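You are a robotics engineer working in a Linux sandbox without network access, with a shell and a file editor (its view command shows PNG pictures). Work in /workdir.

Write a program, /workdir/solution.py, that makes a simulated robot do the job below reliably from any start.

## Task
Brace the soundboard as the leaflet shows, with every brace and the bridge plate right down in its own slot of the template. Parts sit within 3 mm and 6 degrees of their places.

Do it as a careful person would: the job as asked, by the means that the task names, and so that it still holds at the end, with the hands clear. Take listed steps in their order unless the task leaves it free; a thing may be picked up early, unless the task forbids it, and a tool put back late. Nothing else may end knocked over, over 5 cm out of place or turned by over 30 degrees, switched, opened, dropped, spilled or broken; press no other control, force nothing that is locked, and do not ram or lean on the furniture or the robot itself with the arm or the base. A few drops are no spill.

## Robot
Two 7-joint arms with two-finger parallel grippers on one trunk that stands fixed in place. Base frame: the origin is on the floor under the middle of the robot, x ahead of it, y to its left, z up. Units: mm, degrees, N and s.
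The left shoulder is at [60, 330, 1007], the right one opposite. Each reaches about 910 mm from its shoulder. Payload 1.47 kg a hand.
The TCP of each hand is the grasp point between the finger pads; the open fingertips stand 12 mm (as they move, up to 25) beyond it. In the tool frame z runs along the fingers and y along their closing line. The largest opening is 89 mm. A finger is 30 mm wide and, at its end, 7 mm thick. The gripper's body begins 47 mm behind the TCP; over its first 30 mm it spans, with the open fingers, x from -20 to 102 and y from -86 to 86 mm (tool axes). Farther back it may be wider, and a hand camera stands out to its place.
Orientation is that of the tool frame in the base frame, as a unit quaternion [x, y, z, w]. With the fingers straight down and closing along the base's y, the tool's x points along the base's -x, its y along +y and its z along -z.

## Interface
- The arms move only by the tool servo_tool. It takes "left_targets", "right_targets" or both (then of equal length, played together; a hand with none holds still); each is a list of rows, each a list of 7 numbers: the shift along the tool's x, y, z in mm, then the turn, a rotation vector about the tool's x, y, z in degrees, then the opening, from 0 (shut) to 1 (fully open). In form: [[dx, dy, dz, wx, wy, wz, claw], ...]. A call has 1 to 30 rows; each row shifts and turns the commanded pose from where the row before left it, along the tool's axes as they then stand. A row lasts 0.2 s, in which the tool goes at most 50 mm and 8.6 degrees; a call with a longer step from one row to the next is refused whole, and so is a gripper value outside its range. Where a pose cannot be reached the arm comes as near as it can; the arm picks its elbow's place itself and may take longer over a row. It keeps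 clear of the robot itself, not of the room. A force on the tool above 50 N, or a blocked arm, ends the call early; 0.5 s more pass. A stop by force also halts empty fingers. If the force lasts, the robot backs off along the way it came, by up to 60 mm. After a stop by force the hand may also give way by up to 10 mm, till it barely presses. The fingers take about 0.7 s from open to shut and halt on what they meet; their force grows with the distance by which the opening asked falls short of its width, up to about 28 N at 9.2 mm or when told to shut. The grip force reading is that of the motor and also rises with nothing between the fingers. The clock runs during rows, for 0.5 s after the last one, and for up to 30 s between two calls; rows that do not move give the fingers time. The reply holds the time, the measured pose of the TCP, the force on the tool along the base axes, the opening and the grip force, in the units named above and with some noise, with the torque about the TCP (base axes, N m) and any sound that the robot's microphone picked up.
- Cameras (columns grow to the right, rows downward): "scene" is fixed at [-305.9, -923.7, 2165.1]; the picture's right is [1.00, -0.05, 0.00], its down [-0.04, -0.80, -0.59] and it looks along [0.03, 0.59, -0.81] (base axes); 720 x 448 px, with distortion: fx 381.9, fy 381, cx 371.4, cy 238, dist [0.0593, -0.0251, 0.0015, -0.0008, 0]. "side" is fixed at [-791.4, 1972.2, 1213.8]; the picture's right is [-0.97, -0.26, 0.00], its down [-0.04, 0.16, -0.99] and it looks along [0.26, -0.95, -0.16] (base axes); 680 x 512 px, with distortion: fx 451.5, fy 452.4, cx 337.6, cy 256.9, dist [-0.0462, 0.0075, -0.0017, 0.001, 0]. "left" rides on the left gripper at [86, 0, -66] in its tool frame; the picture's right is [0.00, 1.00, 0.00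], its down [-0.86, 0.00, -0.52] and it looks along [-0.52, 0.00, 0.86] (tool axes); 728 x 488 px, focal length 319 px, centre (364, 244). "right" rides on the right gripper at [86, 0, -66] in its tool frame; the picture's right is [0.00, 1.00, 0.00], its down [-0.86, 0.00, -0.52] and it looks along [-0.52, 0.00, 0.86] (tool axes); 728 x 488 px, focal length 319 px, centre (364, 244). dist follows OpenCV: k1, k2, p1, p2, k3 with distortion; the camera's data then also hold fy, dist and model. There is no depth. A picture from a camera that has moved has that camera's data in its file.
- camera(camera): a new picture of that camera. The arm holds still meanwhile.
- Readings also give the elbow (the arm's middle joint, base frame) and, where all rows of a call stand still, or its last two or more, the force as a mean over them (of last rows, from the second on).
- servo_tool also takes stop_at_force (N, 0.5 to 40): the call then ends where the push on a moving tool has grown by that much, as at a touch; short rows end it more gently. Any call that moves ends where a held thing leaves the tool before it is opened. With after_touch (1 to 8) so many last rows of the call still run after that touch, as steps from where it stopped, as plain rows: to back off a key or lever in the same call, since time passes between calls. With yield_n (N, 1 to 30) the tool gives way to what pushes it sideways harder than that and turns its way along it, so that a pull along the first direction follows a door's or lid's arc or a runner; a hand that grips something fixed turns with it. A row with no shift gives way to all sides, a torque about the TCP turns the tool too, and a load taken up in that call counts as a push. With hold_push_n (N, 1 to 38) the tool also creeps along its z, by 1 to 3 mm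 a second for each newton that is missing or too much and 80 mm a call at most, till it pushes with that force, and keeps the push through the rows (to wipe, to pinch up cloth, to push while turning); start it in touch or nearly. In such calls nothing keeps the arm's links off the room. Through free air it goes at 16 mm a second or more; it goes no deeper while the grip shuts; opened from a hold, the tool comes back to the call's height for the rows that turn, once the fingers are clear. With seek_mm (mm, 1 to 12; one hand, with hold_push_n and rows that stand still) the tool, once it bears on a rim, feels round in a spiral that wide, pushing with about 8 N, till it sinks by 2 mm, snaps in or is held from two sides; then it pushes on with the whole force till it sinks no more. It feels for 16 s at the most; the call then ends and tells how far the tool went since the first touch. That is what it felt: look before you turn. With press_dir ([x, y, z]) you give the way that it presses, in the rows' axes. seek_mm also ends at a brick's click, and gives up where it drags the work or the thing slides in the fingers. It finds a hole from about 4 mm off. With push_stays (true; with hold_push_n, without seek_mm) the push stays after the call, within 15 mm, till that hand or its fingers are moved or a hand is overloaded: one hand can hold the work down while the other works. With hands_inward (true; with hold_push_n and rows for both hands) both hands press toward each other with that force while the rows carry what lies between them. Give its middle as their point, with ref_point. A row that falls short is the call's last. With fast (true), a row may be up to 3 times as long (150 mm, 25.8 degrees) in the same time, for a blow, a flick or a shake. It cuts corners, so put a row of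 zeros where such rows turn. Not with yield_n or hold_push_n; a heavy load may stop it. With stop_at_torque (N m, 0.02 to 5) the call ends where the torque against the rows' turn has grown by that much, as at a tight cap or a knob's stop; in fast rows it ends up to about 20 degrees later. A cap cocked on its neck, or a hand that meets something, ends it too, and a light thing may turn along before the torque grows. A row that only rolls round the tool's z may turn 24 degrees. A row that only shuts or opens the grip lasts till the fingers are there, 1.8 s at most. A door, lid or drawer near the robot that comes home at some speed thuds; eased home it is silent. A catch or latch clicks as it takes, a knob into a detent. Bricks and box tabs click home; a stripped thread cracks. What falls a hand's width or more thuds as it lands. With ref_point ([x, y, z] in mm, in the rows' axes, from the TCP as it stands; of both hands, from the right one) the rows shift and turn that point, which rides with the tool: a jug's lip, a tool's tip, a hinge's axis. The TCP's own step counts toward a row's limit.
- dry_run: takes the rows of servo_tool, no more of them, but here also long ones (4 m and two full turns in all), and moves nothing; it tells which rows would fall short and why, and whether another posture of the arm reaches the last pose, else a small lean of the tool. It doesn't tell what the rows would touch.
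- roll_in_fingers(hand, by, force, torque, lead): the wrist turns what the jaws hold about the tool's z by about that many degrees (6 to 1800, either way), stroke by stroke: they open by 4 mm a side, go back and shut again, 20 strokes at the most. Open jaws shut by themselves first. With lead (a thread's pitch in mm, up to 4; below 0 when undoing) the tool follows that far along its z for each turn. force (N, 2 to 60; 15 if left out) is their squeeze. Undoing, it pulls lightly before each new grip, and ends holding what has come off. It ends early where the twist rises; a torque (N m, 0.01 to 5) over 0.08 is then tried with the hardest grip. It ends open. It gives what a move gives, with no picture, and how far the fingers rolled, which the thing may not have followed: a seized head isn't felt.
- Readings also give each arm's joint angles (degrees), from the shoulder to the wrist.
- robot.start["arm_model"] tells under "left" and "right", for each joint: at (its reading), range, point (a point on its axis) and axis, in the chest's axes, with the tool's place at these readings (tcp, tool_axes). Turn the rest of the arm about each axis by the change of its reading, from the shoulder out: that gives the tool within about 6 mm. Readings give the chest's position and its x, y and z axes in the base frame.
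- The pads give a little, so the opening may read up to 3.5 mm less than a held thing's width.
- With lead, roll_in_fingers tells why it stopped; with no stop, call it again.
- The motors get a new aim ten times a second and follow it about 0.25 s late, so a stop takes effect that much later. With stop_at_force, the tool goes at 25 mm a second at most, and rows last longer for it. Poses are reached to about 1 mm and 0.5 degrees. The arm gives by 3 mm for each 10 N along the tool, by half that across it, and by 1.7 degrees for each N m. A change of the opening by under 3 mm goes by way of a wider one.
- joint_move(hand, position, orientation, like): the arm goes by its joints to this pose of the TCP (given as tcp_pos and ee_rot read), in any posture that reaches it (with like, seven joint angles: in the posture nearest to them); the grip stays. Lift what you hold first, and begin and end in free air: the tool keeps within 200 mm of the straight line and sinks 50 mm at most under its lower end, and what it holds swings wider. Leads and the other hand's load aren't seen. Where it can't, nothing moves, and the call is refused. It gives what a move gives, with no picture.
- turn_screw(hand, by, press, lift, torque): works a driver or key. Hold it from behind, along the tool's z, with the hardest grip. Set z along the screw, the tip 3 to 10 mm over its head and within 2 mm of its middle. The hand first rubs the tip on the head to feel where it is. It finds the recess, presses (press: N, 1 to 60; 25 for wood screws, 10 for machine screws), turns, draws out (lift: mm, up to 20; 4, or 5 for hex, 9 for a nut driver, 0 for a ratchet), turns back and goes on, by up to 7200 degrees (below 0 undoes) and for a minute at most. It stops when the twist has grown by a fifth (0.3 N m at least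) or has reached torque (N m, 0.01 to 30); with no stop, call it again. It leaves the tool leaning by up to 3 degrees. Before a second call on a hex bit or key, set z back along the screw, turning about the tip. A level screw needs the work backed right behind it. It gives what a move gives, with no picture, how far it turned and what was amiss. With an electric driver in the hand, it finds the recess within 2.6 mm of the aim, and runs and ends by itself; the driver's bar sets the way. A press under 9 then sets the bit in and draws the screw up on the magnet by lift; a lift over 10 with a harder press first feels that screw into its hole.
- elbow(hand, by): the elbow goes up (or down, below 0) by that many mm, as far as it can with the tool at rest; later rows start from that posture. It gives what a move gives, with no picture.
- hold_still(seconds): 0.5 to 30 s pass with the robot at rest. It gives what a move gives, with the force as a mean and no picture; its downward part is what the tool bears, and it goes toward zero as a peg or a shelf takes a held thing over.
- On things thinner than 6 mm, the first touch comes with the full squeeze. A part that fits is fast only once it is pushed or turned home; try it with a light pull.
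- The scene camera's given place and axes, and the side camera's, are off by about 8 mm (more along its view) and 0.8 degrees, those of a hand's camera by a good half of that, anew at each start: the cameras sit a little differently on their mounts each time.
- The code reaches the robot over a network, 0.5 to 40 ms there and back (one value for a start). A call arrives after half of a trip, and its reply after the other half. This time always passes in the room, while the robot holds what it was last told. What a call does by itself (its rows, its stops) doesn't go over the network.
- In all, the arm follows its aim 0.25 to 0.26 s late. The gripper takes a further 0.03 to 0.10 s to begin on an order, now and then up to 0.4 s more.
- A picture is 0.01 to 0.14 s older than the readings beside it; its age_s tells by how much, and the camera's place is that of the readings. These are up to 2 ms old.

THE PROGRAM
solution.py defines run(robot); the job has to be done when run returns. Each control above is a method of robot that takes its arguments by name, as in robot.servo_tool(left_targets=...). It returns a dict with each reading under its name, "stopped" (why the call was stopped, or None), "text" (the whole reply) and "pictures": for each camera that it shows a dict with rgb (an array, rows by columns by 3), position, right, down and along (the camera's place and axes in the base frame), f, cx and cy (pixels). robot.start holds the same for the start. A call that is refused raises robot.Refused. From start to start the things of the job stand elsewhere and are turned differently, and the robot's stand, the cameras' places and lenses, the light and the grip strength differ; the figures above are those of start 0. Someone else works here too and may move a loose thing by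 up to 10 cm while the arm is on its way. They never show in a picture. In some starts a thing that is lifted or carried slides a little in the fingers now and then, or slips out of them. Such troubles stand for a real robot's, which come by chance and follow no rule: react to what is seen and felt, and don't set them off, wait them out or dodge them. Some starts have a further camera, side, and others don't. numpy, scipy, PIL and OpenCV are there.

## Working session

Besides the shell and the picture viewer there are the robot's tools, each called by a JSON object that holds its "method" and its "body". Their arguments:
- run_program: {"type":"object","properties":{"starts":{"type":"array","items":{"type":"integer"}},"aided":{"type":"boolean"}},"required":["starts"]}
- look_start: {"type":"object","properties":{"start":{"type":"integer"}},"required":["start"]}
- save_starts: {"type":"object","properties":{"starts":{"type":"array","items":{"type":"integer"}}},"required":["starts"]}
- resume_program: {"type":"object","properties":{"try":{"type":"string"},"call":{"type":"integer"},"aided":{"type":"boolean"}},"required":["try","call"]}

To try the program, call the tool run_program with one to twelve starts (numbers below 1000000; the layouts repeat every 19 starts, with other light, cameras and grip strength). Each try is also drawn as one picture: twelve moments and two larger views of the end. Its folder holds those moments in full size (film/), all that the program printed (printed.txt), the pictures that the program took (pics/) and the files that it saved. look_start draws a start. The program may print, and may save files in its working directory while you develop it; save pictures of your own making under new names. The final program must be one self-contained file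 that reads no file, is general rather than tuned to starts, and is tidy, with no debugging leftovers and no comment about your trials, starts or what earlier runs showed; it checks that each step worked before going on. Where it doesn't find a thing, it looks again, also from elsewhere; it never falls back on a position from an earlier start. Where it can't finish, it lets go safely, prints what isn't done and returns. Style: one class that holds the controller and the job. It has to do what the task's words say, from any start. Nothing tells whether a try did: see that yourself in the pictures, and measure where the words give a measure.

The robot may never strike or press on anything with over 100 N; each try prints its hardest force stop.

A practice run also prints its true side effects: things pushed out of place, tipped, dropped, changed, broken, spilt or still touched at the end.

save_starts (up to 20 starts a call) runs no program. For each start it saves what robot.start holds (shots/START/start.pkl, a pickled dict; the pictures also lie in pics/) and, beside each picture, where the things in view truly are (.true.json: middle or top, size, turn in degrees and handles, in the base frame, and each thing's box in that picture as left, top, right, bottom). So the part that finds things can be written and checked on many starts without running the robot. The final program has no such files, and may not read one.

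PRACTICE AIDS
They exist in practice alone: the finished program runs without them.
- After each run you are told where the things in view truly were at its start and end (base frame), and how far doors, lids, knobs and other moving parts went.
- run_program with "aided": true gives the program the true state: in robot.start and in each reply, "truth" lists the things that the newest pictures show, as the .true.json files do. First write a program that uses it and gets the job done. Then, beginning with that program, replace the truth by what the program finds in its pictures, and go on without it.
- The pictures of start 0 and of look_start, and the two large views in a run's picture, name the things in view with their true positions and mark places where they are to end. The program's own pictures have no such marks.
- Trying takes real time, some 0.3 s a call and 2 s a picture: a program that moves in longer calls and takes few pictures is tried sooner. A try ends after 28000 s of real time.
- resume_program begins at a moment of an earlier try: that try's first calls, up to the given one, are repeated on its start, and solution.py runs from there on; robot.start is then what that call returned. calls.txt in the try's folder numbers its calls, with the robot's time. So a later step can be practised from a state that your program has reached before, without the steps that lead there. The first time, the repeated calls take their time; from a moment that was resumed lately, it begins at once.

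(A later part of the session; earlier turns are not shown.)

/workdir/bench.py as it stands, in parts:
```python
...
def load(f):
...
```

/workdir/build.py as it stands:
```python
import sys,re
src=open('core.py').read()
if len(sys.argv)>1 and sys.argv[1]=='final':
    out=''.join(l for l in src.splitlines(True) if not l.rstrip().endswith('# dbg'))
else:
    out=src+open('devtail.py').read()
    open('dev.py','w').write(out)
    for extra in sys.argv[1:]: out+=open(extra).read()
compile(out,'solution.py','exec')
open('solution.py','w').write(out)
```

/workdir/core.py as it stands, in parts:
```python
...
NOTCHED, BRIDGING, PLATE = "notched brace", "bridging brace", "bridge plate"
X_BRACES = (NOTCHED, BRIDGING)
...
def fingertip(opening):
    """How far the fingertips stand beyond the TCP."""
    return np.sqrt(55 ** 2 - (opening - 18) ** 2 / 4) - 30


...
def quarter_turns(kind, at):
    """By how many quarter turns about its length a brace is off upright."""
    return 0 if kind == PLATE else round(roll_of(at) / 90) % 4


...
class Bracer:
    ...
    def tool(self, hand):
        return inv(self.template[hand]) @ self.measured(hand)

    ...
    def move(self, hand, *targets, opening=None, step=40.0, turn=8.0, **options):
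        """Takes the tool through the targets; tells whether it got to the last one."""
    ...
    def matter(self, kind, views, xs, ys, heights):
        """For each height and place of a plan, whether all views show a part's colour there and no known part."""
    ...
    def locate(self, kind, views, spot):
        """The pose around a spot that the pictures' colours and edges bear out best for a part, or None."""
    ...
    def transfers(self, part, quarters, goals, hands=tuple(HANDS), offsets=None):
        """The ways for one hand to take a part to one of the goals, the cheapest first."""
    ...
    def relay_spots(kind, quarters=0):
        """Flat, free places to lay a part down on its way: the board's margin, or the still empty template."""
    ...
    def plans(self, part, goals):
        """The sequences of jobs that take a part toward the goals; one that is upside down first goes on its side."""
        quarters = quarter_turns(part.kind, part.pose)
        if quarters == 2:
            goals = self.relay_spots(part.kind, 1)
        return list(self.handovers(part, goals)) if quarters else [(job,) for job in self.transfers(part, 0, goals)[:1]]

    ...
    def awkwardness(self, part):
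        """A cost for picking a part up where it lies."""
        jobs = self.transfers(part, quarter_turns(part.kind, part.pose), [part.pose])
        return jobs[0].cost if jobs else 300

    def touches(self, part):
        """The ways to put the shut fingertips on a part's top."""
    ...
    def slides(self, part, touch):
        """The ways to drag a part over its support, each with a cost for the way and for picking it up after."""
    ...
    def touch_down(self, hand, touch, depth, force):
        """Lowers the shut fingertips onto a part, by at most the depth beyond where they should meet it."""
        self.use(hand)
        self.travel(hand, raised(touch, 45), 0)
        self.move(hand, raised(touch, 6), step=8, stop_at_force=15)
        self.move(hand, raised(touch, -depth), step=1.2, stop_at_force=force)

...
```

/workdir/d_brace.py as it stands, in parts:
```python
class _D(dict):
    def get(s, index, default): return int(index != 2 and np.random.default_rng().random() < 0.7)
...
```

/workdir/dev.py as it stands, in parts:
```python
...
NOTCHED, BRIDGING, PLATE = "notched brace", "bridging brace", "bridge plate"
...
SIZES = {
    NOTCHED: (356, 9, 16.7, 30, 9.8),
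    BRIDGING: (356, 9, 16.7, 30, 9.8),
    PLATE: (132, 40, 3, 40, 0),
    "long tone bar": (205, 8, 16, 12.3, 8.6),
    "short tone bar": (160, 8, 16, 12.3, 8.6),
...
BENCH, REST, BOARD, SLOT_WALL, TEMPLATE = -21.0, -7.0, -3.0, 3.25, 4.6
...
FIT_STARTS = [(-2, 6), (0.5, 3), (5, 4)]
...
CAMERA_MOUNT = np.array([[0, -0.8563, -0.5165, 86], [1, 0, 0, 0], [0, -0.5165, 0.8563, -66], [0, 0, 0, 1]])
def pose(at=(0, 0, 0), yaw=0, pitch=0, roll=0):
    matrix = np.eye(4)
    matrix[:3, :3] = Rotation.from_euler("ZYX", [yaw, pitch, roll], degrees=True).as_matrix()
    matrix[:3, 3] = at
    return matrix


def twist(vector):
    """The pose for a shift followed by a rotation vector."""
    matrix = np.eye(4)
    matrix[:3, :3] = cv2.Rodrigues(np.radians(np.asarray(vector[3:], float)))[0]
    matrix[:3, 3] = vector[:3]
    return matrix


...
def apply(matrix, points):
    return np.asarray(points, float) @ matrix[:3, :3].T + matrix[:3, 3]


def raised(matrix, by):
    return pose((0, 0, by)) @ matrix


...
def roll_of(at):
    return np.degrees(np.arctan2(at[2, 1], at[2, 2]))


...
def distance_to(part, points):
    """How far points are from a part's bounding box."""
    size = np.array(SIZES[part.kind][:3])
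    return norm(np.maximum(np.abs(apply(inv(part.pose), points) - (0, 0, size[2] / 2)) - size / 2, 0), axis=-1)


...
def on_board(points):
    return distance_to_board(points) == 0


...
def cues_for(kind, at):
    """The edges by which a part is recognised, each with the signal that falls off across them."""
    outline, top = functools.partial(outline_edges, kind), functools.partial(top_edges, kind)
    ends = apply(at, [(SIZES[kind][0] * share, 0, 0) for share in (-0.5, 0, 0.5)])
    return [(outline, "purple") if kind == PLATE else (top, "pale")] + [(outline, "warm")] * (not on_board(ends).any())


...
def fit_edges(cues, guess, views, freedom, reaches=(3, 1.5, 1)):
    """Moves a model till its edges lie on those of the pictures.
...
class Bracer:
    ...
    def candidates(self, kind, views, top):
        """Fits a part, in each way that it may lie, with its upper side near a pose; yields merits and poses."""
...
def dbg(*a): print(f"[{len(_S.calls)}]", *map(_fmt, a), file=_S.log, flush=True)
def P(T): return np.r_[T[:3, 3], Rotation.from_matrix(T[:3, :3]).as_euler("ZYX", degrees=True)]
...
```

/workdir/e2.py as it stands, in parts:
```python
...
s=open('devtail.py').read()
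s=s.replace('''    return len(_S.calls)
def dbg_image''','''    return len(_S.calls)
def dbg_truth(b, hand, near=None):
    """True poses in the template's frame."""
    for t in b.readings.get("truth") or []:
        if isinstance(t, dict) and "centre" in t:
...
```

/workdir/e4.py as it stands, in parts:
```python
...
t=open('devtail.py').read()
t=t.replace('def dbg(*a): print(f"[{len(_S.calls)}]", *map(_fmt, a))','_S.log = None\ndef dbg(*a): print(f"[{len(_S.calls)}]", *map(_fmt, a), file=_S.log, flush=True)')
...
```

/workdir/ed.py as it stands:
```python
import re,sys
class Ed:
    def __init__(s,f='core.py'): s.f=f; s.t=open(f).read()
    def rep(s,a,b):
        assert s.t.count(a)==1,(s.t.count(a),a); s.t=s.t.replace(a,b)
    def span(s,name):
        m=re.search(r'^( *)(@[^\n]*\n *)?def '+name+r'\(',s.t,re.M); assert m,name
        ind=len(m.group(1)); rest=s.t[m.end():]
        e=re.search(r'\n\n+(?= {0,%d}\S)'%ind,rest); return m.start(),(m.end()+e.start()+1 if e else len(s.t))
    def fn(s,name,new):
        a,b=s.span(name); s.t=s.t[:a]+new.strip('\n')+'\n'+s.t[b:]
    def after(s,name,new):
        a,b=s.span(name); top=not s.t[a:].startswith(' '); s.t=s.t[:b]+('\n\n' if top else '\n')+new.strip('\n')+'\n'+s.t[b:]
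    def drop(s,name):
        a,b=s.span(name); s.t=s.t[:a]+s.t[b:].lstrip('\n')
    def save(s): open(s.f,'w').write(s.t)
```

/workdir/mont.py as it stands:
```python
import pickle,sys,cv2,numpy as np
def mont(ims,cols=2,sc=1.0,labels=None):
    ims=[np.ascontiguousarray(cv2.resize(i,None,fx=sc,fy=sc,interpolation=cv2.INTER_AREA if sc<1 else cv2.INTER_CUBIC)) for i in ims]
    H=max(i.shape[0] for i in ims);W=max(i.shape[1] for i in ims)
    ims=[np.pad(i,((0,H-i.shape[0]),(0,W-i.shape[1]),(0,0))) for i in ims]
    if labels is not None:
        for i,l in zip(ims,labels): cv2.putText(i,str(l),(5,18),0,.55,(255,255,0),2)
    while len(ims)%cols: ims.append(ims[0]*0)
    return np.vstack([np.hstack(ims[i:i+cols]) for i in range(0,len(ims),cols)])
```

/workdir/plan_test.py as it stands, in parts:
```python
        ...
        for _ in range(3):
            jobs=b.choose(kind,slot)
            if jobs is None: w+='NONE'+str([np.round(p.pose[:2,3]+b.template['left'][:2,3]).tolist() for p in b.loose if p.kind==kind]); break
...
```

View /workdir/v/a.png

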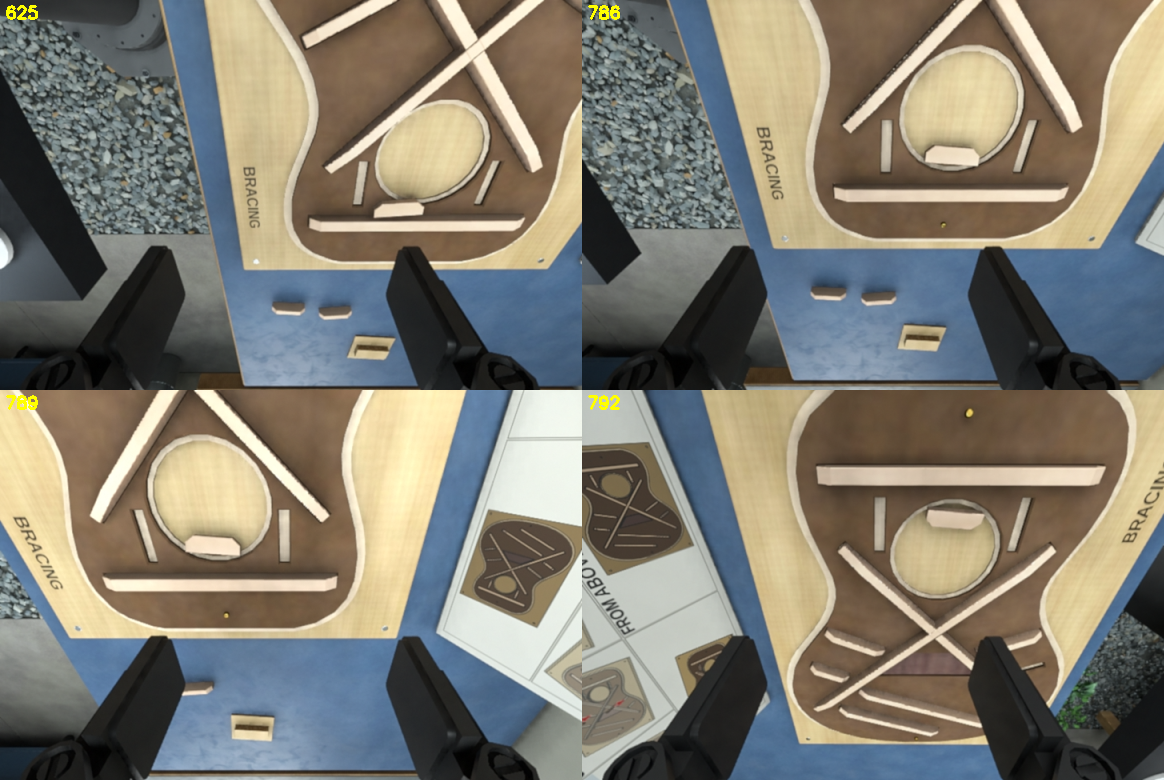

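```bash
cd /workdir && awk -F'[][]' '$2>=434 && $2<=712' runs/023_start1026/log.txt | grep -v "guess\|match\|move \|touch\|quality\|wiggle\|fresh\|gripped" | grep -v "seated? [nblwf]\|seated? short" | sed 's/  */ /g' | cut -c1-170
```

```text
[434] DROPPED stub brace 0.84 [ 65.62 -127.37 51.98 -92.85 -0.15 0.17]
[434] LOST [ 65.62 -127.37 51.98]
[446] truth stub brace [126.28 72.74 7.48] -24.00 0 [761.0, 777.0]
[446] truth stub brace [-125.72 73.13 7.37] 25.00 0 [761.0, 777.0]
[446] truth stub brace [ -27.46 -419.03 -13.39] -16.00 0 [740.0, 756.0]
[446] truth stub brace [ 73.87 -191.17 18.57] 74.00 14 [766.0, 793.0]
[446] FOUND stub brace [ 75.34 -187.18 28.15 74.16 -15.05 -178.15] centre [ 75.65 -185.11 20.42] [437, 440, 443, 446]
[446] ===== stub brace
[446] plan stub brace right cost 3.33 from [ 75.09 -187.11 28.15 74.16 -15.05 180. ] to [-150.03 -70.19 75. 155. 0. 135. ] grip [-21. 0. -14.87 180. 0. -0. ]
[446] plan stub brace left cost 2.82 from [-150.03 -70.19 75. 155. 0. 135. ] to [-168.55 -39.59 1. 125. 0. 90. ] grip [ 21. 21.99 8. -180. 0. -90. ]
[471] ===== stub brace
[471] plan stub brace left cost 9.52 from [-168.55 -39.59 1. 125. 0. 90. ] to [-150.03 -70.19 75. 25. 0. 45. ] grip [ 20.19 23.42 8. -174. 0. -90. ]
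[471] plan stub brace right cost 19.60 from [-150.03 -70.19 75. 25. 0. 45. ] to [ 64.05 -119.1 0. 90. 0. 0. ] grip [-22.55 0. 33.45 0. -12. 180. ]
[502] truth stub brace [ 63.98 -122.16 7.53] 90.00 180 [761.0, 777.0]
[502] seated? stub brace [499, 502] [ 0.45 -0.18 -0.36 0. 1.81 -0.99] ends [ 0.43 -1.16] 0.79 66
[502] near? [-6.32 -0.1 0.18 0. 4.49 -0.37] 0.83 70
[514] truth stub brace [126.28 72.74 7.48] -24.00 0 [761.0, 777.0]
[514] truth stub brace [-125.72 73.13 7.37] 25.00 0 [761.0, 777.0]
[514] truth stub brace [ -27.46 -419.03 -13.39] -16.00 0 [740.0, 756.0]
[514] truth stub brace [ 63.98 -122.16 7.53] 90.00 180 [761.0, 777.0]
[514] FOUND stub brace [ 64.09 -122.63 15.89 89.74 0.2 177.45] centre [ 64.44 -122.65 7.9 ] [505, 508, 511, 514]
[528] seated? stub brace [519, 522, 525, 528] [-0.26 -0.23 -0.69 -0. -0.78 0.6 ] ends [-1.04 -0.35] 1.00 150
[528] seated? stub brace [519, 522, 525, 528] [ 0.56 -0.39 -0.27 -0. 0.3 0.15] ends [-0.14 -0.4 ] 1.00 159
[534] truth wide brace [ 0.14 -162.91 7.77] 0.00 0 [761.0, 777.0]
[534] ===== stub brace
[552] truth stub brace [126.28 72.74 7.48] -24.00 0 [761.0, 777.0]
[552] truth stub brace [-125.72 73.13 7.37] 25.00 0 [761.0, 777.0]
[552] truth stub brace [ -7.46 -419.06 -13.38] -16.00 0 [740.0, 756.0]
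[552] truth stub brace [ 63.98 -122.16 7.53] 90.00 180 [761.0, 777.0]
[552] FOUND stub brace [ -7.76 -419.67 -20.52 164.49 -0.21 0.36] centre [ -7.71 -419.63 -12.52] [543, 546, 549, 552]
[552] ===== stub brace
[578] bar stub brace [ -7.74 -419.87] -15.66 51.42 9.51 [ -7.83 -419.66 -21. -15.62 0. 0. ] 1.00 184
[578] ===== stub brace
[578] plan stub brace right cost 16.07 from [ -7.83 -419.66 -21. -15.62 0. 0. ] to [ 64.05 -119.1 0. 90. 0. 0. ] grip [ -3.71 0. 35. 0. -35. 180. ]
[611] truth stub brace [ 65.98 -119.16 23.53] 90.00 0 [777.0, 793.0]
[611] truth stub brace [ 63.98 -121.16 7.53] 90.00 180 [761.0, 777.0]
[611] seated? stub brace [608, 611] [-2.28 0.45 2.2 0. 1.43 -0.21] ends [2.82 1.57] 0.52 44
[611] near? [-3.09 0.45 2.52 0. 5.08 -0.27] 0.51 43
[623] truth stub brace [126.28 72.74 7.48] -24.00 0 [761.0, 777.0]
[623] truth stub brace [-125.72 73.13 7.37] 25.00 0 [761.0, 777.0]
[623] truth stub brace [ 65.98 -119.16 23.53] 90.00 0 [777.0, 793.0]
[623] truth stub brace [ 63.98 -121.16 7.53] 90.00 180 [761.0, 777.0]
[623] FOUND stub brace [ 66.05 -119.67 16.11 89.09 0.46 -1.11] centre [ 65.9 -119.61 24.11] [614, 617, 620, 623]
[636] seated? stub brace [627, 630, 633, 636] [-0.44 -0.3 -0.84 -0. -0.82 0.41] ends [-1.2 -0.48] 1.00 150
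[636] seated? stub brace [627, 630, 633, 636] [ 0.65 -0.42 -0.69 0. -0. 0.14] ends [-0.69 -0.68] 0.99 157
[643] truth wide brace [ 0.14 -162.91 7.77] 0.00 0 [761.0, 777.0]
[643] ===== stub brace
[643] plan stub brace right cost 15.87 from [ 65.9 -119.67 16.11 89.09 0.46 0. ] to [ 64.05 -119.1 0. 90. 0. 0. ] grip [-14.71 0. 35. 0. -35. 180. ]
[677] truth stub brace [ 75.99 -118.18 8.54] 90.00 90 [766.0, 774.0]
[677] truth stub brace [ 63.99 -119.16 7.53] 90.00 180 [761.0, 777.0]
[677] seated? stub brace [674, 677] [-2.1 0.43 0.28 0. 4.82 -0.19] ends [ 2.38 -1.82] 0.74 62
[677] near? [-2.24 0.36 0.61 0. 6.13 0.14] 0.71 60
[689] truth stub brace [126.28 72.74 7.48] -24.00 0 [761.0, 777.0]
[689] truth stub brace [-125.72 73.13 7.37] 25.00 0 [761.0, 777.0]
[689] truth stub brace [ 75.99 -118.18 8.54] 90.00 90 [766.0, 774.0]
[689] truth stub brace [ 63.99 -119.16 7.53] 90.00 180 [761.0, 777.0]
[689] FOUND stub brace [ 67.93 -118.21 11.1 90.34 1.72 101.39] centre [ 75.78 -118.21 9.52] [680, 683, 686, 689]
[689] ===== stub brace
[689] plan stub brace right cost 38.59 from [ 67.78 -118.25 9.52 90.34 1.72 90. ] to [-150.03 -70.19 75. 155. 0. 45. ] grip [-23.96 25.93 8. 24. -0. 90. ]
[689] plan stub brace left cost 10.02 from [-150.03 -70.19 75. 155. 0. 45. ] to [-162. -35. -3. 125. 0. 0.] grip [ 18.74 -0. 34.3 180. 18. 180. ]
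[698] GRASP FAILED [ 0.48 1.51 -2.68 0.23 -0.15 -0.22] 26.00 _width: 26.0
[711] truth stub brace [126.28 72.74 7.48] -24.00 0 [761.0, 777.0]
[711] truth stub brace [-125.72 73.13 7.37] 25.00 0 [761.0, 777.0]
[711] truth stub brace [ 83.99 -117.19 8.54] 94.00 90 [766.0, 774.0]
[711] truth stub brace [ 65.99 -115.16 8.53] 92.00 130 [760.0, 779.0]
[711] NOT FOUND stub brace [ 67.89 -118.21 32.41]
```

```bash
cd /workdir && grep "^\[446\]" runs/023_start1026/log.txt | grep "guess\|match\|quality" | sed 's/  */ /g' | cut -c1-120; grep "^\[711\]" runs/023_start1026/log.txt | grep "guess\|match\|quality" | sed 's/  */ /g' | cut -c1-120 | sort -k3 -n -r | head -12; cat harvest.py bench.py; ls cases | wc -l
```

```text
[446] match 0.69 157 77 66
[446] guess 0.21 [ 202.98 -147.11 -1.28 78.6 9.89 20.49]
[446] guess 0.03 [ 198.67 -153.02 7.52 71.35 22.86 12.06]
[446] guess 0.01 [ 196.71 -150.2 18.92 67.1 31.71 -2.64]
[446] guess 0.00 [ 204.06 -149.38 7.44 59.41 22.58 11.69]
[446] guess 0.03 [ 196.27 -143.45 10.2 76.33 13.09 94.97]
[446] guess 0.00 [ 198.24 -148.79 15.99 66. 31.8 45. ]
[446] guess 0.03 [ 209.67 -105.54 -2.47 63.85 29.76 102.33]
[446] guess 0.01 [ 199.63 -141.66 18.69 74.5 26.95 109.4 ]
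[446] guess 0.05 [ 204.48 -147.4 12.46 75.42 13.35 82.24]
[446] guess 0.18 [ 220.46 -165.69 -5.82 76.87 13.15 139.82]
[446] guess 0.00 [ 200.66 -143.34 21.1 66. 31.8 135. ]
[446] guess 0.15 [ 207.62 -149.19 18.09 79.6 7.49 141.06]
[446] guess 0.05 [ 204.66 -144.74 21.02 60.42 25.85 157.48]
[446] guess 0.03 [ 204.67 -143.29 22.81 57.49 32.79 161.45]
[446] guess 0.00 [ 208.04 -145.26 23.55 72.57 35.16 165.98]
[446] guess 0.01 [ 211.47 -147.98 20.65 51.3 29.69 -133.88]
[446] guess 0.01 [ 202.84 -143.6 28.96 47.67 35.08 -158.39]
[446] guess 0.00 [ 213.3 -147.65 22.28 66.44 36.09 -124.57]
[446] guess 0.15 [ 209.95 -149.35 8.79 75.63 13.33 -52.74]
[446] guess 0.03 [ 214.21 -150.93 11.57 68.68 27.98 -71.51]
[446] guess 0.11 [ 218.03 -149.85 23.69 63.15 30.46 -125.75]
[446] guess 0.14 [ 223.53 -156.49 -10.04 84.26 0.75 -29.49]
[446] guess 0.02 [ 215.22 -153.87 3.95 63.31 33.85 -40.03]
[446] guess 0.39 [ 216.08 -159.02 8.63 86.53 -1.65 -43.04]
[446] match 0.67 92 59 78
[446] guess 0.67 [ 75.73 -182.23 12.91 74.39 -14.51 3.64]
[446] guess 0.69 [ 75.56 -182.36 12.88 74.41 -14.45 4.07]
[446] guess 0.55 [ 76.02 -181.92 12.86 74. -13.47 3.15]
[446] guess 0.59 [ 75.91 -182.02 12.89 74.21 -14.19 3.36]
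[446] guess 0.55 [ 75.86 -181.66 12.99 74.03 -13.77 3.95]
[446] guess 0.67 [ 75.53 -182.47 12.82 74.25 -14.32 4.16]
[446] guess 0.14 [ 63.63 -183.69 29.13 73.14 -10.56 109.71]
[446] guess 0.16 [ 63.73 -183.23 29.33 73.65 -12.15 109.6 ]
[446] guess 0.16 [ 63.72 -183.37 29.41 73.24 -11.71 110. ]
[446] guess 0.03 [ 65.35 -184.82 22.26 80.05 -13.16 86.46]
[446] guess 0.04 [ 67.12 -184.97 36.1 77.55 -17.13 140.56]
[446] guess 0.06 [ 72.74 -186.57 18.54 68.89 1.65 138.52]
[446] guess 0.99 [ 75.37 -187.19 28.08 73.98 -14.81 -178.04]
[446] guess 1.02 [ 75.34 -187.18 28.15 74.16 -15.05 -178.15]
[446] guess 0.99 [ 75.37 -187.18 28.1 73.93 -14.72 -177.98]
[446] guess 0.99 [ 75.33 -187.22 28.15 74.1 -15.06 -178.14]
[446] guess 0.99 [ 75.36 -187.2 28.11 74.01 -14.88 -177.87]
[446] guess 0.99 [ 75.37 -187.18 28.11 73.98 -14.87 -177.78]
[446] guess 0.18 [ 78.92 -184.27 24.72 73.99 -12.97 -68.25]
[446] guess 0.17 [ 79.12 -184.35 24.14 73.47 -10.79 -69.68]
[446] guess 0.17 [ 78.86 -184.27 24.82 74.14 -13.59 -68. ]
[446] guess 0.11 [ 78.31 -176.9 -1.68 74.51 -17.04 -1.93]
[446] guess 0.16 [ 78.63 -186.64 24.11 74.53 -15.44 -74.33]
[446] guess 0.03 [ 75.52 -188.3 30.07 69.79 -0. -39.89]
[446] match 0.66 156 67 122
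[446] guess 0.12 [ 199.01 -169.78 1.29 85.26 -0.64 21.95]
[446] guess 0.01 [ 196. -170.8 36.54 110.81 -34.36 -26.91]
[446] guess 0.01 [ 195.75 -155.5 22.98 116.47 -38.66 0.31]
[446] guess 0.01 [ 196.24 -168.84 12.52 122. -31.79 45. ]
[446] guess 0.00 [ 209.18 -166.65 8.12 135.43 -50.17 -26.14]
[446] guess 0.00 [ 197.89 -166.2 22.05 121.09 -32.23 45.13]
[446] guess 0.00 [ 195.83 -172.6 21.82 122. -31.79 90. ]
[446] guess 0.00 [ 195.49 -168.71 24.96 108.01 -14.6 101.62]
[446] guess 0.00 [ 194.5 -170.27 27.69 111.31 -19.94 97.54]
[446] guess 0.19 [ 207.6 -162.49 16.03 97.08 -17.44 138.77]
[446] guess 0.14 [ 205.28 -162.97 19.44 81.38 4.7 133.29]
[446] guess 0.06 [ 202.4 -178.99 21.33 80.49 5.72 135.73]
[446] guess 0.15 [ 204.81 -167.27 16.71 82.97 2.01 -160.08]
[446] guess 0.02 [ 200.01 -175.67 34.53 123.81 -43.72 -178.98]
[446] guess 0.00 [ 207. -168.98 29.6 121.3 -31.15 179.97]
[446] guess 0.01 [ 207.78 -169.22 22.16 127.32 -34.92 -144.83]
[446] guess 0.02 [ 214.36 -164.77 16.32 107.74 -23.18 -128.89]
[446] guess 0.08 [ 216.19 -166.21 24.72 112.25 -26.57 -133.43]
[446] guess 0.02 [ 215.18 -163.02 12.93 115.59 -26.98 -89.37]
[446] guess 0.01 [ 213.3 -164.99 23.09 122.52 -27.97 -94.49]
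[446] guess 0.04 [ 217.93 -163.5 19.82 101.85 -17.96 -85.23]
[446] guess 0.04 [ 221.39 -170.47 -1.2 120.36 -32.27 -46.52]
[446] guess 0.08 [ 214.05 -163.07 5.29 107.67 -22.84 -35.35]
[446] guess 0.13 [ 216.41 -164.15 7.81 93.46 -9.14 -43.67]
[446] match 0.65 158 128 80
[446] guess 0.04 [220.16 -37.48 4.3 100.91 -16.81 -16.81]
[446] guess 0.02 [224.41 -27.9 0.68 88.59 -3.76 -18.85]
[446] guess 0.15 [214.71 -42.67 21.26 89.4 -4.95 -28.37]
[446] guess 0.02 [202.65 -43.58 17.82 100.9 -17.54 49.13]
[446] guess 0.02 [206.49 -38.42 14.13 82.64 2.33 51.42]
[446] guess 0.02 [205.63 -39.19 15.02 83.25 1.82 51.07]
[446] guess 0.00 [212.18 -39.16 24.42 85.93 -1.23 117.84]
[446] guess 0.09 [210.63 -38.05 15.16 87.7 -5.62 113.3 ]
[446] guess 0.00 [186.62 -49.72 44.99 87.25 -4.5 86.45]
[446] guess 0.08 [217.53 -43.1 7.28 117.11 -29.7 119.9 ]
[446] guess 0.01 [214.74 -39.45 17.8 96.47 -25.67 143.65]
[446] guess 0.38 [215.97 -34.92 20.99 82.9 2.16 136.7 ]
[446] guess 0.07 [215.66 -40.73 20.02 100.11 -16.14 163.66]
[446] guess 0.02 [211.28 -45.51 26.86 101.11 -17.33 171.65]
[446] guess 0.13 [206.53 -47.05 35.68 88.11 -2.85 152.32]
[446] guess 0.02 [ 209.85 -50.79 33.2 106.78 -22.66 -133.92]
[446] guess 0.02 [ 217.45 -40.79 25.82 85.06 -0.32 -129.63]
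[446] guess 0.03 [ 215. -41.11 29.08 80.96 3.81 -140.42]
[446] guess 0.05 [218.42 -38.56 15.01 109.12 -23.77 -69.14]
[446] guess 0.02 [216.04 -43.12 23.7 87.45 -3.37 -81.44]
[446] guess 0.01 [214.22 -47.05 33. 85.43 -7.53 -78.38]
[446] guess 0.09 [220.69 -44.09 7.28 91.01 -10.18 -51.48]
[446] guess 0.07 [218.9 -51.96 9.16 83.7 1.59 -26.41]
[446] guess 0.33 [226.38 -33.84 10.15 92.19 -7.79 -43.96]
[446] match 0.58 94 70 0
[446] guess 0.06 [ 80.96 -156.27 25.11 0.12 -1.63 138.8 ]
[446] guess 0.06 [ 81.46 -156.21 25.16 -0.03 -1.77 138.41]
[446] guess 0.15 [ 75.19 -166.81 12.96 0.02 -0.21 -41.41]
[446] guess 0.12 [ 75.8 -166.82 13.04 0.1 -0.44 -41.63]
[446] match 0.57 18 70 2
[446] guess 0.01 [ -81.71 -158.79 15.48 0.58 4.18 36.76]
[446] guess 0.12 [ -73.37 -166.6 12.68 0.06 -1.82 -39.82]
[446] match 0.50 25 93 90
[446] guess 0.25 [ -66.2 -118.81 -2.89 89.74 -0.5 50.75]
[446] guess 0.23 [ -65.85 -118.26 -2.11 89.86 -0.24 49.85]
[446] guess 0.09 [ -54.02 -117.29 9.03 89.21 -2.46 -132.98]
[446] guess 0.10 [ -54.2 -117.45 9.04 88.49 -3.98 -133.71]
[446] guess 0.18 [ -52.24 -118.23 5.07 89.02 -2.02 -117.11]
[446] guess 0.09 [ -54.12 -117.12 9.07 88.63 -4.29 -133.43]
[446] guess 0.03 [ -49.86 -115.53 11.04 87.49 -9.08 -39.93]
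[446] match 0.49 40 70 10
[446] quality 1.02
[711] match 0.74 157 126 80
[711] match 0.72 155 63 122
[711] quality 0.70
[711] match 0.67 155 74 66
[711] match 0.64 93 65 0
[711] match 0.64 91 89 118
[711] match 0.62 22 65 170
[711] match 0.53 120 77 88
[711] match 0.53 12 66 2
[711] guess 0.24 [222.48 -35.27 13.81 85.66 -1.03 -43.17]
[711] guess 0.17 [212.6 -36.33 24.17 81.55 3.37 144.41]
[711] guess 0.17 [ 78.29 -167.15 13.11 -0.6 -0.15 -43.91]
"""Replays runs with their own code and stores the state at each search."""
import sys,pickle,importlib.util,io,contextlib,cv2,os,numpy as np
class End(Exception): pass
class Fake:
    class Refused(Exception): pass
    def __init__(s,d,m): s.start,s.calls=pickle.load(open(d+'/rec.pkl','rb')); s.i=0; s.m=m
    def __getattr__(s,name):
        def call(**k):
            if s.i>=len(s.calls): raise End()
            n,k0,r=s.calls[s.i]
            if n!=name:
                if name=='joint_move': raise s.Refused()
                print('DIVERGED',s.i,file=sys.stderr); raise End()
            s.i+=1; s.m._S.calls.append(None)
            r=dict(r); r['pictures']={h:{**c,'rgb':cv2.imdecode(c['rgb'],1)} for h,c in r['pictures'].items()}
            return r
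        return call
for d in sys.argv[1:]:
    spec=importlib.util.spec_from_file_location('m',d+'/solution.py'); m=importlib.util.module_from_spec(spec); spec.loader.exec_module(m)
    m._S.out='v'; m.dbg_image=lambda *a:None
    cases=[]; orig=m.Bracer.search; seen={}
    def search(self,kind,spot,*a,**k):
        i0=self.robot.i; st=dict(kind=kind,spot=np.array(spot),template=dict(self.template),mount=dict(self.mount),gains=dict(self.gains),
            loose=[(p.kind,p.pose) for p in self.loose],placed=[(p.kind,p.pose) for p in self.placed],run=d)
        r=orig(self,kind,spot,*a,**k)
        st['shots']=[(*self.robot.calls[i][:2],{**self.robot.calls[i-1][2],**self.robot.calls[i][2]}) for i in range(i0,self.robot.i) if self.robot.calls[i][0]=='camera']; st['n']=self.robot.i
        cases.append(st)
        if len(cases)>=int(os.environ.get('MAXC',9)): raise End()
        return r
    m.Bracer.search=search
    with contextlib.redirect_stdout(io.StringIO()):
        try: m.Bracer(Fake(d,m)).run()
        except End: pass
    os.makedirs('cases',exist_ok=True)
    for c in cases: pickle.dump(c,open(f"cases/{d.split('/')[-1]}_{c['n']:03d}.pkl",'wb'))
    print(d,len(cases))
import sys,glob,pickle,io,contextlib,cv2,numpy as np,time
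import dev; from dev import *
dev.dbg_image=lambda *a:None
def load(f):
    c=pickle.load(open(f,'rb')); b=Bracer.__new__(Bracer); b.template,b.mount=c['template'],c['mount']
    b.gains=c.get('gains') or {**pickle.load(open('gains0.pkl','rb')),**pickle.load(open('gains1.pkl','rb'))}[c['run'].split('_')[1]]
    b.loose=[Record(kind=k,pose=p) for k,p in c['loose']]; b.placed=[Record(kind=k,pose=p) for k,p in c['placed']]
    views=[];truth={}
    for n,k,r in c['shots']:
        b.readings=r; h=k['camera']; p=r['pictures'][h]; views.append(b.view_of(h,{**p,'rgb':cv2.imdecode(p['rgb'],1)}))
        for t in r.get('truth') or []:
            if t['name']==c['kind']: truth[tuple(t['centre'])]=(apply(inv(b.template[h]),t['centre']),t['tilt'])
    known=[apply(p.pose,(0,0,SIZES[p.kind][2]/2)) for p in b.loose+b.placed if p.kind==c['kind']]
    truth=[t for t in truth.values() if all(norm(t[0]-k)>4 for k in known)]
    return b,c,views,truth
if __name__=='__main__':
  fs=sorted(glob.glob('cases/*.pkl'))
  for f in fs[int(sys.argv[1])::int(sys.argv[2])]:
    b,c,views,truth=load(f); kind=c['kind']; L=SIZES[kind][0]; t0=time.time()
    with contextlib.redirect_stdout(io.StringIO()): at=b.locate(kind,views,c['spot'])
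    d=min([norm(t[0][:2]-np.array(c['spot'])[:2]) for t in truth],default=999)
    if at is None: print(f[6:-4],'none','MISS'*int(d<130),f'{time.time()-t0:.0f}s',flush=True); continue
    err,tilt=min([(norm(apply(at,(0,0,SIZES[kind][2]/2))-t[0]),abs(np.degrees(np.arccos(at[2,2]))-t[1])) for t in truth],default=(99,99))
    print(f[6:-4],'ok' if err<3.6 and tilt<25 else 'WRONG',f'{err:.1f} {tilt:.0f} {time.time()-t0:.0f}s',flush=True)
112
```

```bash
cd /workdir && cat > fnd.py <<'E'
import sys,re,glob,numpy as np
num=lambda s:[float(x) for x in s.split()]
tot=bad=0
for d in sorted(sum((glob.glob(f'runs/{p}_*') for p in sys.argv[1:]),[])):
    T={}
    for l in open(d+'/log.txt'):
        m=re.match(r'\[(\d+)\]\s+truth (.*?) \[(.*?)\] (\S+) (\S+)',l)
        if m: T.setdefault(m[1],[]).append((np.array(num(m[3])),float(m[5]))); continue
        m=re.match(r'\[(\d+)\] FOUND (.*?) \[(.*?)\] centre \[(.*?)\]',l)
        if m:
            p=num(m[3]); c=np.array(num(m[4])); tilt=np.degrees(np.arccos(np.cos(np.radians(p[4]))*np.cos(np.radians(p[5]))))
            e=min([(np.linalg.norm(c-t[0]),abs(tilt-t[1]) if m[2]!='bridge plate' else min(abs(tilt-t[1]),abs(180-tilt-t[1]))) for t in T.get(m[1],[])],default=None)
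            tot+=1
            if e and (e[0]>3.6 or e[1]>25): bad+=1; print(d,m[1],m[2],np.round(e,1),np.round(c),np.round(p[3:]))
        m=re.match(r'\[(\d+)\] NOT FOUND (.*?) \[(.*?)\]',l)
        if m: print(d,m[1],'MISS',m[2],m[3],[(np.round(t[0]).tolist(),t[1]) for t in T.get(m[1],[]) if np.linalg.norm(t[0][:2]-num(m[3])[:2])<160])
print(tot,bad)
E
python3 fnd.py 021 022 023 | cut -c1-200
```

```text
runs/021_start1016 274 bridging brace [7.  0.6] [33. 46. 20.] [-154.   -3.    2.]
runs/022_start1003 153 MISS bridge plate  -7.01 -74.52  30.78 [([-5.0, -70.0, 11.0], 40.0)]
runs/022_start1014 262 MISS bridge plate   -3.31 -102.06   24.94 [([-5.0, -113.0, 17.0], 90.0)]
runs/022_start1018 376 notched brace [53.5  0.1] [  1. -13.  14.] [-148.   -0.    1.]
runs/022_start1018 394 bridging brace [53.4  0. ] [-51.  -1.  14.] [-57.  -1.  -0.]
runs/022_start1018 431 bridging brace [31.7 88.8] [-46.   2.  11.] [-51.  -0. -89.]
runs/022_start1018 451 bridging brace [39.4 89.2] [-62.  10.  11.] [129.   0.  89.]
runs/022_start1018 518 bridging brace [50.7  4.7] [23. 23. 22.] [-135.   -5.    0.]
runs/022_start1018 588 bridging brace [50.3  4.8] [22. 22. 22.] [-135.   -5.    0.]
runs/022_start1018 641 bridging brace [52.6  4.6] [24. 25. 22.] [-135.   -5.    0.]
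runs/022_start1018 682 bridging brace [51.8  4.8] [24. 24. 22.] [45.  5. -0.]
runs/022_start1018 750 bridging brace [51.8  4.7] [24. 25. 22.] [-135.   -5.    0.]
runs/022_start1018 791 bridging brace [51.9  4.7] [24. 24. 22.] [-135.   -5.   -0.]
runs/022_start1018 832 bridging brace [51.7  4.7] [24. 24. 22.] [-135.   -5.    0.]
runs/023_start1021 134 bridging brace [16.5  1.9] [  -5. -147.   13.] [-60.  -0.  -2.]
runs/023_start1024 433 wide brace [20.8  2.4] [-10.  -9.  23.] [26.  0. 92.]
runs/023_start1026 446 stub brace [  6.6 150.8] [  76. -185.   20.] [  74.  -15. -178.]
runs/023_start1026 711 MISS stub brace   67.89 -118.21   32.41 [([84.0, -117.0, 9.0], 90.0), ([66.0, -115.0, 9.0], 130.0)]
249 15
```

```bash
cd /workdir && cat > harvest2.py <<'E'
import sys,re,glob,pickle,numpy as np
from dev import *
num=lambda s:[float(x) for x in s.split()]
os.makedirs('cases2',exist_ok=True)
for d in sorted(sum((glob.glob(f'runs/{p}_*') for p in sys.argv[1:]),[])):
    start,calls=pickle.load(open(d+'/rec.pkl','rb')); mount={};tem={};gains={}; last=None
    for l in open(d+'/log.txt'):
        m=re.match(r'\[\d+\] calib (left|right) \[(.*?)\] rms \S+ \[(.*?)\]',l)
        if m: mount[m[1]]=CAMERA_MOUNT@twist(num(m[2])[:6]); p=num(m[3]); tem[m[1]]=pose(p[:3],*p[3:])
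        m=re.match(r'\[\d+\] gains (left|right) \[(.*?)\]',l)
        if m: gains[m[1]]=np.float32(num(m[2]))
        m=re.match(r'\[(\d+)\] FOUND (.*?) \[(.*?)\] centre \[(.*?)\]',l) or re.match(r'\[(\d+)\] NOT FOUND (.*?) \[(.*?)\]',l)
        if m:
            n=int(m[1]); kind=m[2]; spot=np.array(num(m[3])[:3])
            if last is not None and norm(last-spot)<4: continue
            last=spot
            idx=[i for i in range(n) if calls[i][0]=='camera'][-4:]
            shots=[(*calls[i][:2],{**calls[i-1][2],**calls[i][2]}) for i in idx]; h=shots[0][1]['camera']
            th={tuple(t['centre']):t for s in shots for t in s[2].get('truth') or [] if t['name'] in SIZES}
            parts=[]
            for t in th.values():
                k=t['name']; c=apply(inv(tem[h]),t['centre']); parts.append((k,pose(c-(0,0,SIZES[k][2]/2),t['yaw']+90*(k==PLATE)),norm(c[:2]-spot[:2])))
            own=min([p for p in parts if p[0]==kind],key=lambda p:p[2],default=None)
            if own is None: continue
            pickle.dump(dict(kind=kind,spot=spot+(15,-15,0),template=dict(tem),mount=dict(mount),gains=dict(gains),loose=[],placed=[p[:2] for p in parts if p is not own],run=d,shots=shots,n=n),open(f"cases2/{d.split('/')[-1]}_{n:04d}.pkl",'wb'))
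E
python3 build.py && python3 harvest2.py 021 022 023; ls cases2 | wc -l; du -sh cases2; df -h . | tail -1
python3 - <<'E'
from ed import Ed
e=Ed()
e.fn('candidates','''
    def rate(self, kind, views, middle, reach):
        """Fits a part to the pictures, starting from a pose of its middle; gives a merit and the part's pose."""
        length, width, height = SIZES[kind][:3]
        guess = middle @ pose((0, 0, -height / 2))
        fit = fit_edges(cues_for(kind, guess), guess, views, (5, 5, 5, 8, 4, 4), (reach, 3, 1.5, 1))
        axis = apply(fit.pose, [(length * share, 0, height / 2) for share in (0, -0.3, 0.3)])
        lowest = axis[0, 2] - np.abs(fit.pose[2, 1:3]) @ (width, height) / 2
        taken = any(np.median(distance_to(part, axis)) < 1.5 for part in self.loose + self.placed)
        possible = lowest > (BOARD if on_board(axis[0]) else BENCH) - 3 and not taken
        askew = abs(np.sin(np.radians(2 * roll_of(fit.pose))))
        return possible * fit.support ** 2 * fit.count / length * (1 - 0.15 * askew), fit.pose

    def best_fit(self, kind, views, top):
        """The merit and pose of the best of the ways in which a part may lie with its upper side near a pose."""
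        length, width, height = SIZES[kind][:3]
        fits = []
        for roll, (up, reach) in itertools.product((0, -40, 40) if kind == PLATE else range(0, 360, 45), FIT_STARTS):
            half = (height if kind == PLATE else np.abs(pose(roll=roll)[2, 1:3]) @ (width, height)) / 2
            fits.append(self.rate(kind, views, raised(top, up - half) @ pose(roll=roll), reach))
        merit, at = max(fits, key=lambda fit: fit[0])
        if merit > 0.8 and kind != PLATE:
            shifts = np.linspace(-1, 1, 7) * min(21, length / 6)
            fits += [self.rate(kind, views, at @ pose((shift, 0, height / 2), roll=roll), 3)
                     for shift in shifts for roll in (0, 180)]
        return max(fits, key=lambda fit: fit[0])
''')
e.rep('''            for merit, at in self.candidates(kind, views, top):
                dbg("   guess", score * merit, P(at))  # dbg
                if score * merit > best:
                    best, found = score * merit, at
''','''            merit, at = self.best_fit(kind, views, top)
            dbg("   guess", score * merit, P(at))  # dbg
            if score * merit > best:
                best, found = score * merit, at
''')
e.save()
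E
python3 build.py; sed -i "s#glob.glob('cases/\*.pkl')#glob.glob('cases*/*.pkl')#; s#f\[6:-4\]#f[:-4]#g" bench.py; (OMP_NUM_THREADS=1 python3 bench.py 0 2 > b0.txt & OMP_NUM_THREADS=1 python3 bench.py 1 2 > b1.txt & wait); cat b0.txt b1.txt | awk '{print $2,$3~/MISS/?"MISS":""}' | sort | uniq -c; grep -h "WRONG\|MISS" b0.txt b1.txt
```

```text
202
397M	cases2
/dev/vda        252G   12G   70G  14% /
Still running in the background as job /tmp/bash_jobs.1000/e603b0f828a6 (pid 8431).
```

```bash
cd /workdir && python3 - <<'E'
from ed import Ed
e=Ed()
e.fn('drag_clear','''
    def drag_clear(self, part, needed):
        """Drags a part that is hard to get at to a better place nearby; gives that place, or None if it stays.

        A part that didn't follow the fingertips on its top is pushed from behind, and after that gripped as it lies.
        """
        others = [(hand, at) for hand, at in self.failed if distance_to(part, at[:3, 3]) > 30]
        bearable = np.inf if needed else self.awkwardness(part) + 30 * (len(self.failed) - len(others)) - 45
        touch = min(self.touches(part), key=lambda way: way.cost)
        if bearable < 0 or touch.cost == np.inf:
            return None
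        slide = min(self.slides(part, touch), key=lambda way: way.cost, default=None)
        earlier = sum(norm(part.pose[:2, 3] - spot) < 7 for spot in self.dragged) % 3
        self.dragged.append(part.pose[:2, 3])
        if slide is None or slide.cost > bearable or (earlier == 2 and not needed):
            dbg("NO DRAG", bearable, slide and slide.cost, earlier)  # dbg
            return None
        dbg("DRAG", earlier, part.kind, touch.hand, "bearable", bearable, "touch", touch.cost, "slide", slide.cost, P(part.pose), "to", P(slide.motion @ part.pose))  # dbg
        self.failed = others
        spot = (slide.motion @ part.pose)[:3, 3]
        start = self.behind(part, touch.tool, spot - part.pose[:3, 3]) if earlier == 1 else touch.tool
        self.touch_down(touch.hand, start, 25, 4)
        pressed = raised(self.tool(touch.hand), -3 if start is touch.tool else 0.7)
        self.move(touch.hand, pressed, slide.motion @ pressed, step=4, turn=3, stop_at_force=20)
        self.move(touch.hand, raised(self.tool(touch.hand), 30), step=8)
        return spot
''')
e.after('slides','''
    @staticmethod
    def behind(part, tool, direction):
        """The tool drawn back against a direction till its shut fingertips can pass down beside a part."""
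        tips = np.array([apply(raised(tool, z), (x, y, fingertip(0)))
                         for x in (-15, 0, 15) for y in (-7, 7) for z in range(-15, 16, 3)])
        shifts = np.outer(np.arange(4, 60, 2), -direction / norm(direction))
        return next((pose(shift) @ tool for shift in shifts if distance_to(part, tips + shift).min() > 2), tool)
''')
e.rep('''        self.failed = []
''','''        self.failed = []
        self.dragged = []
''')
e.fn('choose','''
    def choose(self, kind, slot):
        """The part to move next for a slot, and the jobs that bring it there or to a relay spot on the way.

        A bridging brace that lies across the notched one's slot is first laid aside.
        """
        goals = [slot] if kind in (*X_BRACES, PLATE) else [slot, slot @ pose(yaw=180)]
        parts = [part for part in self.loose if part.kind == kind]
        parts = [part for part in parts if on_board(part.pose[:3, 3])] or parts
        covers = [part for part in self.loose if part.kind == BRIDGING and distance_to(part, (0, 0, 12)) < 12]
        if kind == NOTCHED and covers:
            parts, goals = covers, self.relay_spots(BRIDGING)
        options = [(sum(job.cost for job in jobs), jobs) for part in parts for jobs in self.plans(part, goals)]
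        if min((cost for cost, _ in options), default=np.inf) > 45:
            for spot in self.relay_spots(kind):
                onward = self.transfers(Record(kind=kind, pose=spot), 0, goals)
                options += [(sum(job.cost for job in jobs) + onward[0].cost + 35, jobs)
                            for part in parts if onward for jobs in self.plans(part, [spot])]
            for part in parts:
                quarters = quarter_turns(part.kind, part.pose)
                spots = self.relay_spots(part.kind, quarters)
                if quarters and all(norm((spot - part.pose)[:2, 3]) > 40 for spot in spots):
                    options += [(job.cost + 110, (job,)) for job in self.transfers(part, quarters, spots)[:1]]
        jobs = min(options, key=lambda option: option[0], default=(0, ()))[1]
        for job in jobs: dbg("plan", kind, job.hand, "cost", job.cost, "from", P(job.part.pose), "to", P(job.goal), "grip", P(job.grip))  # dbg
        return jobs[0].part if jobs else next(iter(parts), None), jobs
''')
e.rep('''        jobs = self.choose(kind, slot)
        part = jobs[0].part if jobs else next((part for part in self.loose if part.kind == kind), None)
''','''        part, jobs = self.choose(kind, slot)
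''')
e.save()
E
sed -i 's/jobs=b.choose(kind,slot)/jobs=b.choose(kind,slot)[1] or None/' plan_test.py; cat b0.txt b1.txt | wc -l
```

```text
79
```

```bash
cd /workdir && cat b0.txt b1.txt | wc -l; grep -h "WRONG\|MISS" b0.txt b1.txt
```

```text
235
cases/009_start11_559 none MISS 2s
cases/009_start11_608 none MISS 8s
cases2/022_start1008_0396 WRONG 0.5 180 5s
cases2/022_start1008_0459 WRONG 0.5 179 4s
cases2/022_start1018_0302 WRONG 0.4 179 5s
cases2/022_start1018_0451 none MISS 55s
cases/017_start1019_334 none MISS 29s
cases2/022_start1008_0323 WRONG 1.0 178 17s
cases2/022_start1008_0419 WRONG 1.0 178 5s
cases2/022_start1008_0476 WRONG 0.6 179 5s
cases2/022_start1014_0262 none MISS 8s
cases2/022_start1018_0431 none MISS 51s
```

```bash
cd /workdir && while pgrep -f bench.py >/dev/null && [ $((SECONDS)) -lt 560 ]; do sleep 5; done; cat b0.txt b1.txt | awk '{print $2,$3~/MISS/?"MISS":""}' | sort | uniq -c; grep -h "WRONG\|MISS" b0.txt b1.txt | grep -v "022_start1008\|022_start1018"
```

```text
      6 WRONG 
     13 none 
      9 none MISS
    269 ok 
cases/009_start11_559 none MISS 2s
cases/009_start11_608 none MISS 8s
cases2/023_start1026_0252 none MISS 47s
cases2/023_start1026_0689 none MISS 44s
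cases/017_start1019_334 none MISS 29s
cases2/022_start1014_0262 none MISS 8s
cases2/023_start1026_0711 none MISS 42s
```

```bash
cd /workdir && grep "^\[252\]" runs/023_start1026/log.txt | grep -v "guess\|match" | cut -c1-160; cat > one.py <<'E'
import sys
from bench import *
b,c,views,truth=load(sys.argv[1]); print(c['kind'],truth,[(k,P(p)[:4]) for k,p in c['placed'] if norm(p[:2,3]-c['spot'][:2])<80])
b.locate(c['kind'],views,c['spot'])
E
python3 one.py cases2/023_start1026_0252.pkl; python3 one.py cases/017_start1019_334.pkl
```

```text
[252] quality 0.84
[252]    truth finger brace [   8.12 -112.91    4.82] -41.00 90 [758.0, 775.0]
[252]    truth finger brace [-170.77 -445.95  -13.49] -3.00 0 [740.0, 756.0]
[252] FOUND finger brace [  13.63 -107.22    5.1   139.4     7.18  -90.91] centre [   8.44 -113.3     4.98] [243, 246, 249, 252]
[252] ===== finger brace
[252] plan finger brace right cost 5.35 from [  13.65 -107.23    4.98  139.4     7.18  -90.  ] to [-150.03  -70.19   75.      0.      0.    -45.  ] grip [ 33.  
[252] plan finger brace left cost 7.57 from [-150.03  -70.19   75.      0.      0.    -45.  ] to [ 90.6   21.47   0.   -24.83   0.     0.  ] grip [-22.55   0.  
finger brace [(array([   8.13, -112.91,    4.81]), 90)] []
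[0] match 0.86 184 160 90
[0]    guess 0.19 [210.5   12.01  30.11  86.82  -2.67 137.27]
[0] match 0.63 23 120 72
[0]    guess 0.02 [-121.12  -71.63   -0.71   69.53   -7.75   79.78]
[0] match 0.52 19 108 72
[0]    guess 0.05 [-124.19  -95.12    9.29   70.97   -4.05 -138.39]
[0] match 0.49 109 125 140
[0]    guess 0.24 [ 57.16 -59.78  13.23 135.08  -0.26  52.23]
[0] match 0.49 49 124 48
[0]    guess 0.12 [-65.08 -63.29  13.01  44.94  -0.88  42.  ]
[0] match 0.49 59 175 140
[0]    guess 0.05 [-41.65  38.37  25.69 140.14 -17.45 169.66]
[0] match 0.49 184 147 100
[0]    guess 0.50 [244.4  -36.48 -21.02  83.55   1.38 -42.18]
[0] match 0.49 59 134 40
[0]    guess 0.06 [-45.88 -44.24  13.06  41.04  -9.1   19.48]
[0] quality 0.70
finger brace [(array([-100.1 , -106.07,   11.8 ]), 61)] [('notched brace', array([-26.15,  26.15,   0.  , -45.  ]))]
[0] match 0.49 82 42 172
[0]    guess 0.42 [-102.58 -113.92    9.19  162.08   -0.29   94.1 ]
[0] match 0.47 161 64 140
[0]    guess 0.03 [ 50.13 -61.12  24.2  135.08  -1.31  82.66]
[0] match 0.47 172 133 40
[0]    guess 0.19 [ 74.85  74.53  13.74  44.62   1.24 -14.91]
[0] match 0.42 170 25 144
[0]    guess 0.16 [  77.75 -131.62   21.78  152.05  -24.21 -100.91]
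[0] match 0.38 70 44 178
[0]    guess 0.04 [-124.82 -107.57    6.76 -177.78   19.04   67.  ]
[0] match 0.36 143 82 130
[0]    guess 0.04 [ 18.34 -23.28  26.95 134.81  -1.74 157.36]
[0] match 0.36 100 17 178
[0]    guess 0.36 [ -63.96 -146.07   17.96  179.21   -0.79 -156.65]
[0] match 0.35 13 16 46
[0]    guess 0.01 [-239.02 -151.15    7.03   64.17  -30.59   41.17]
[0] quality 0.70
```

```bash
cd /workdir && cat > one2.py <<'E'
import sys
from bench import *
from mont import mont
b,c,views,truth=load(sys.argv[1]); kind=c['kind']; L=SIZES[kind][0]; spot=c['spot']
xs, ys = (m + np.arange(-150 - L / 2, 150 + L / 2, 2) for m in spot[:2]); hs=np.arange(BENCH + 3, 44, 2.5)
m=b.matter(kind,views,xs,ys,hs)
ims=[]
for v in views[:3]:
    im=np.uint8(np.clip(v.rgb,0,255)); im[v.match>0]=(im[v.match>0]*[1,.4,1]).astype(np.uint8); ims.append(im)
pl=cv2.resize(np.uint8(np.dstack([m.max(0)*255,m.max(0)*m.argmax(0)*10,m.max(0)*255])),(488,488))[::-1]; ims.append(np.pad(pl,((0,0),(0,240),(0,0))))
cv2.imwrite('v/a.png',mont(ims,2,0.8,[0,1,2,3])[...,::-1])
E
python3 one2.py cases2/023_start1026_0252.pkl
```

```text
(no output)
```

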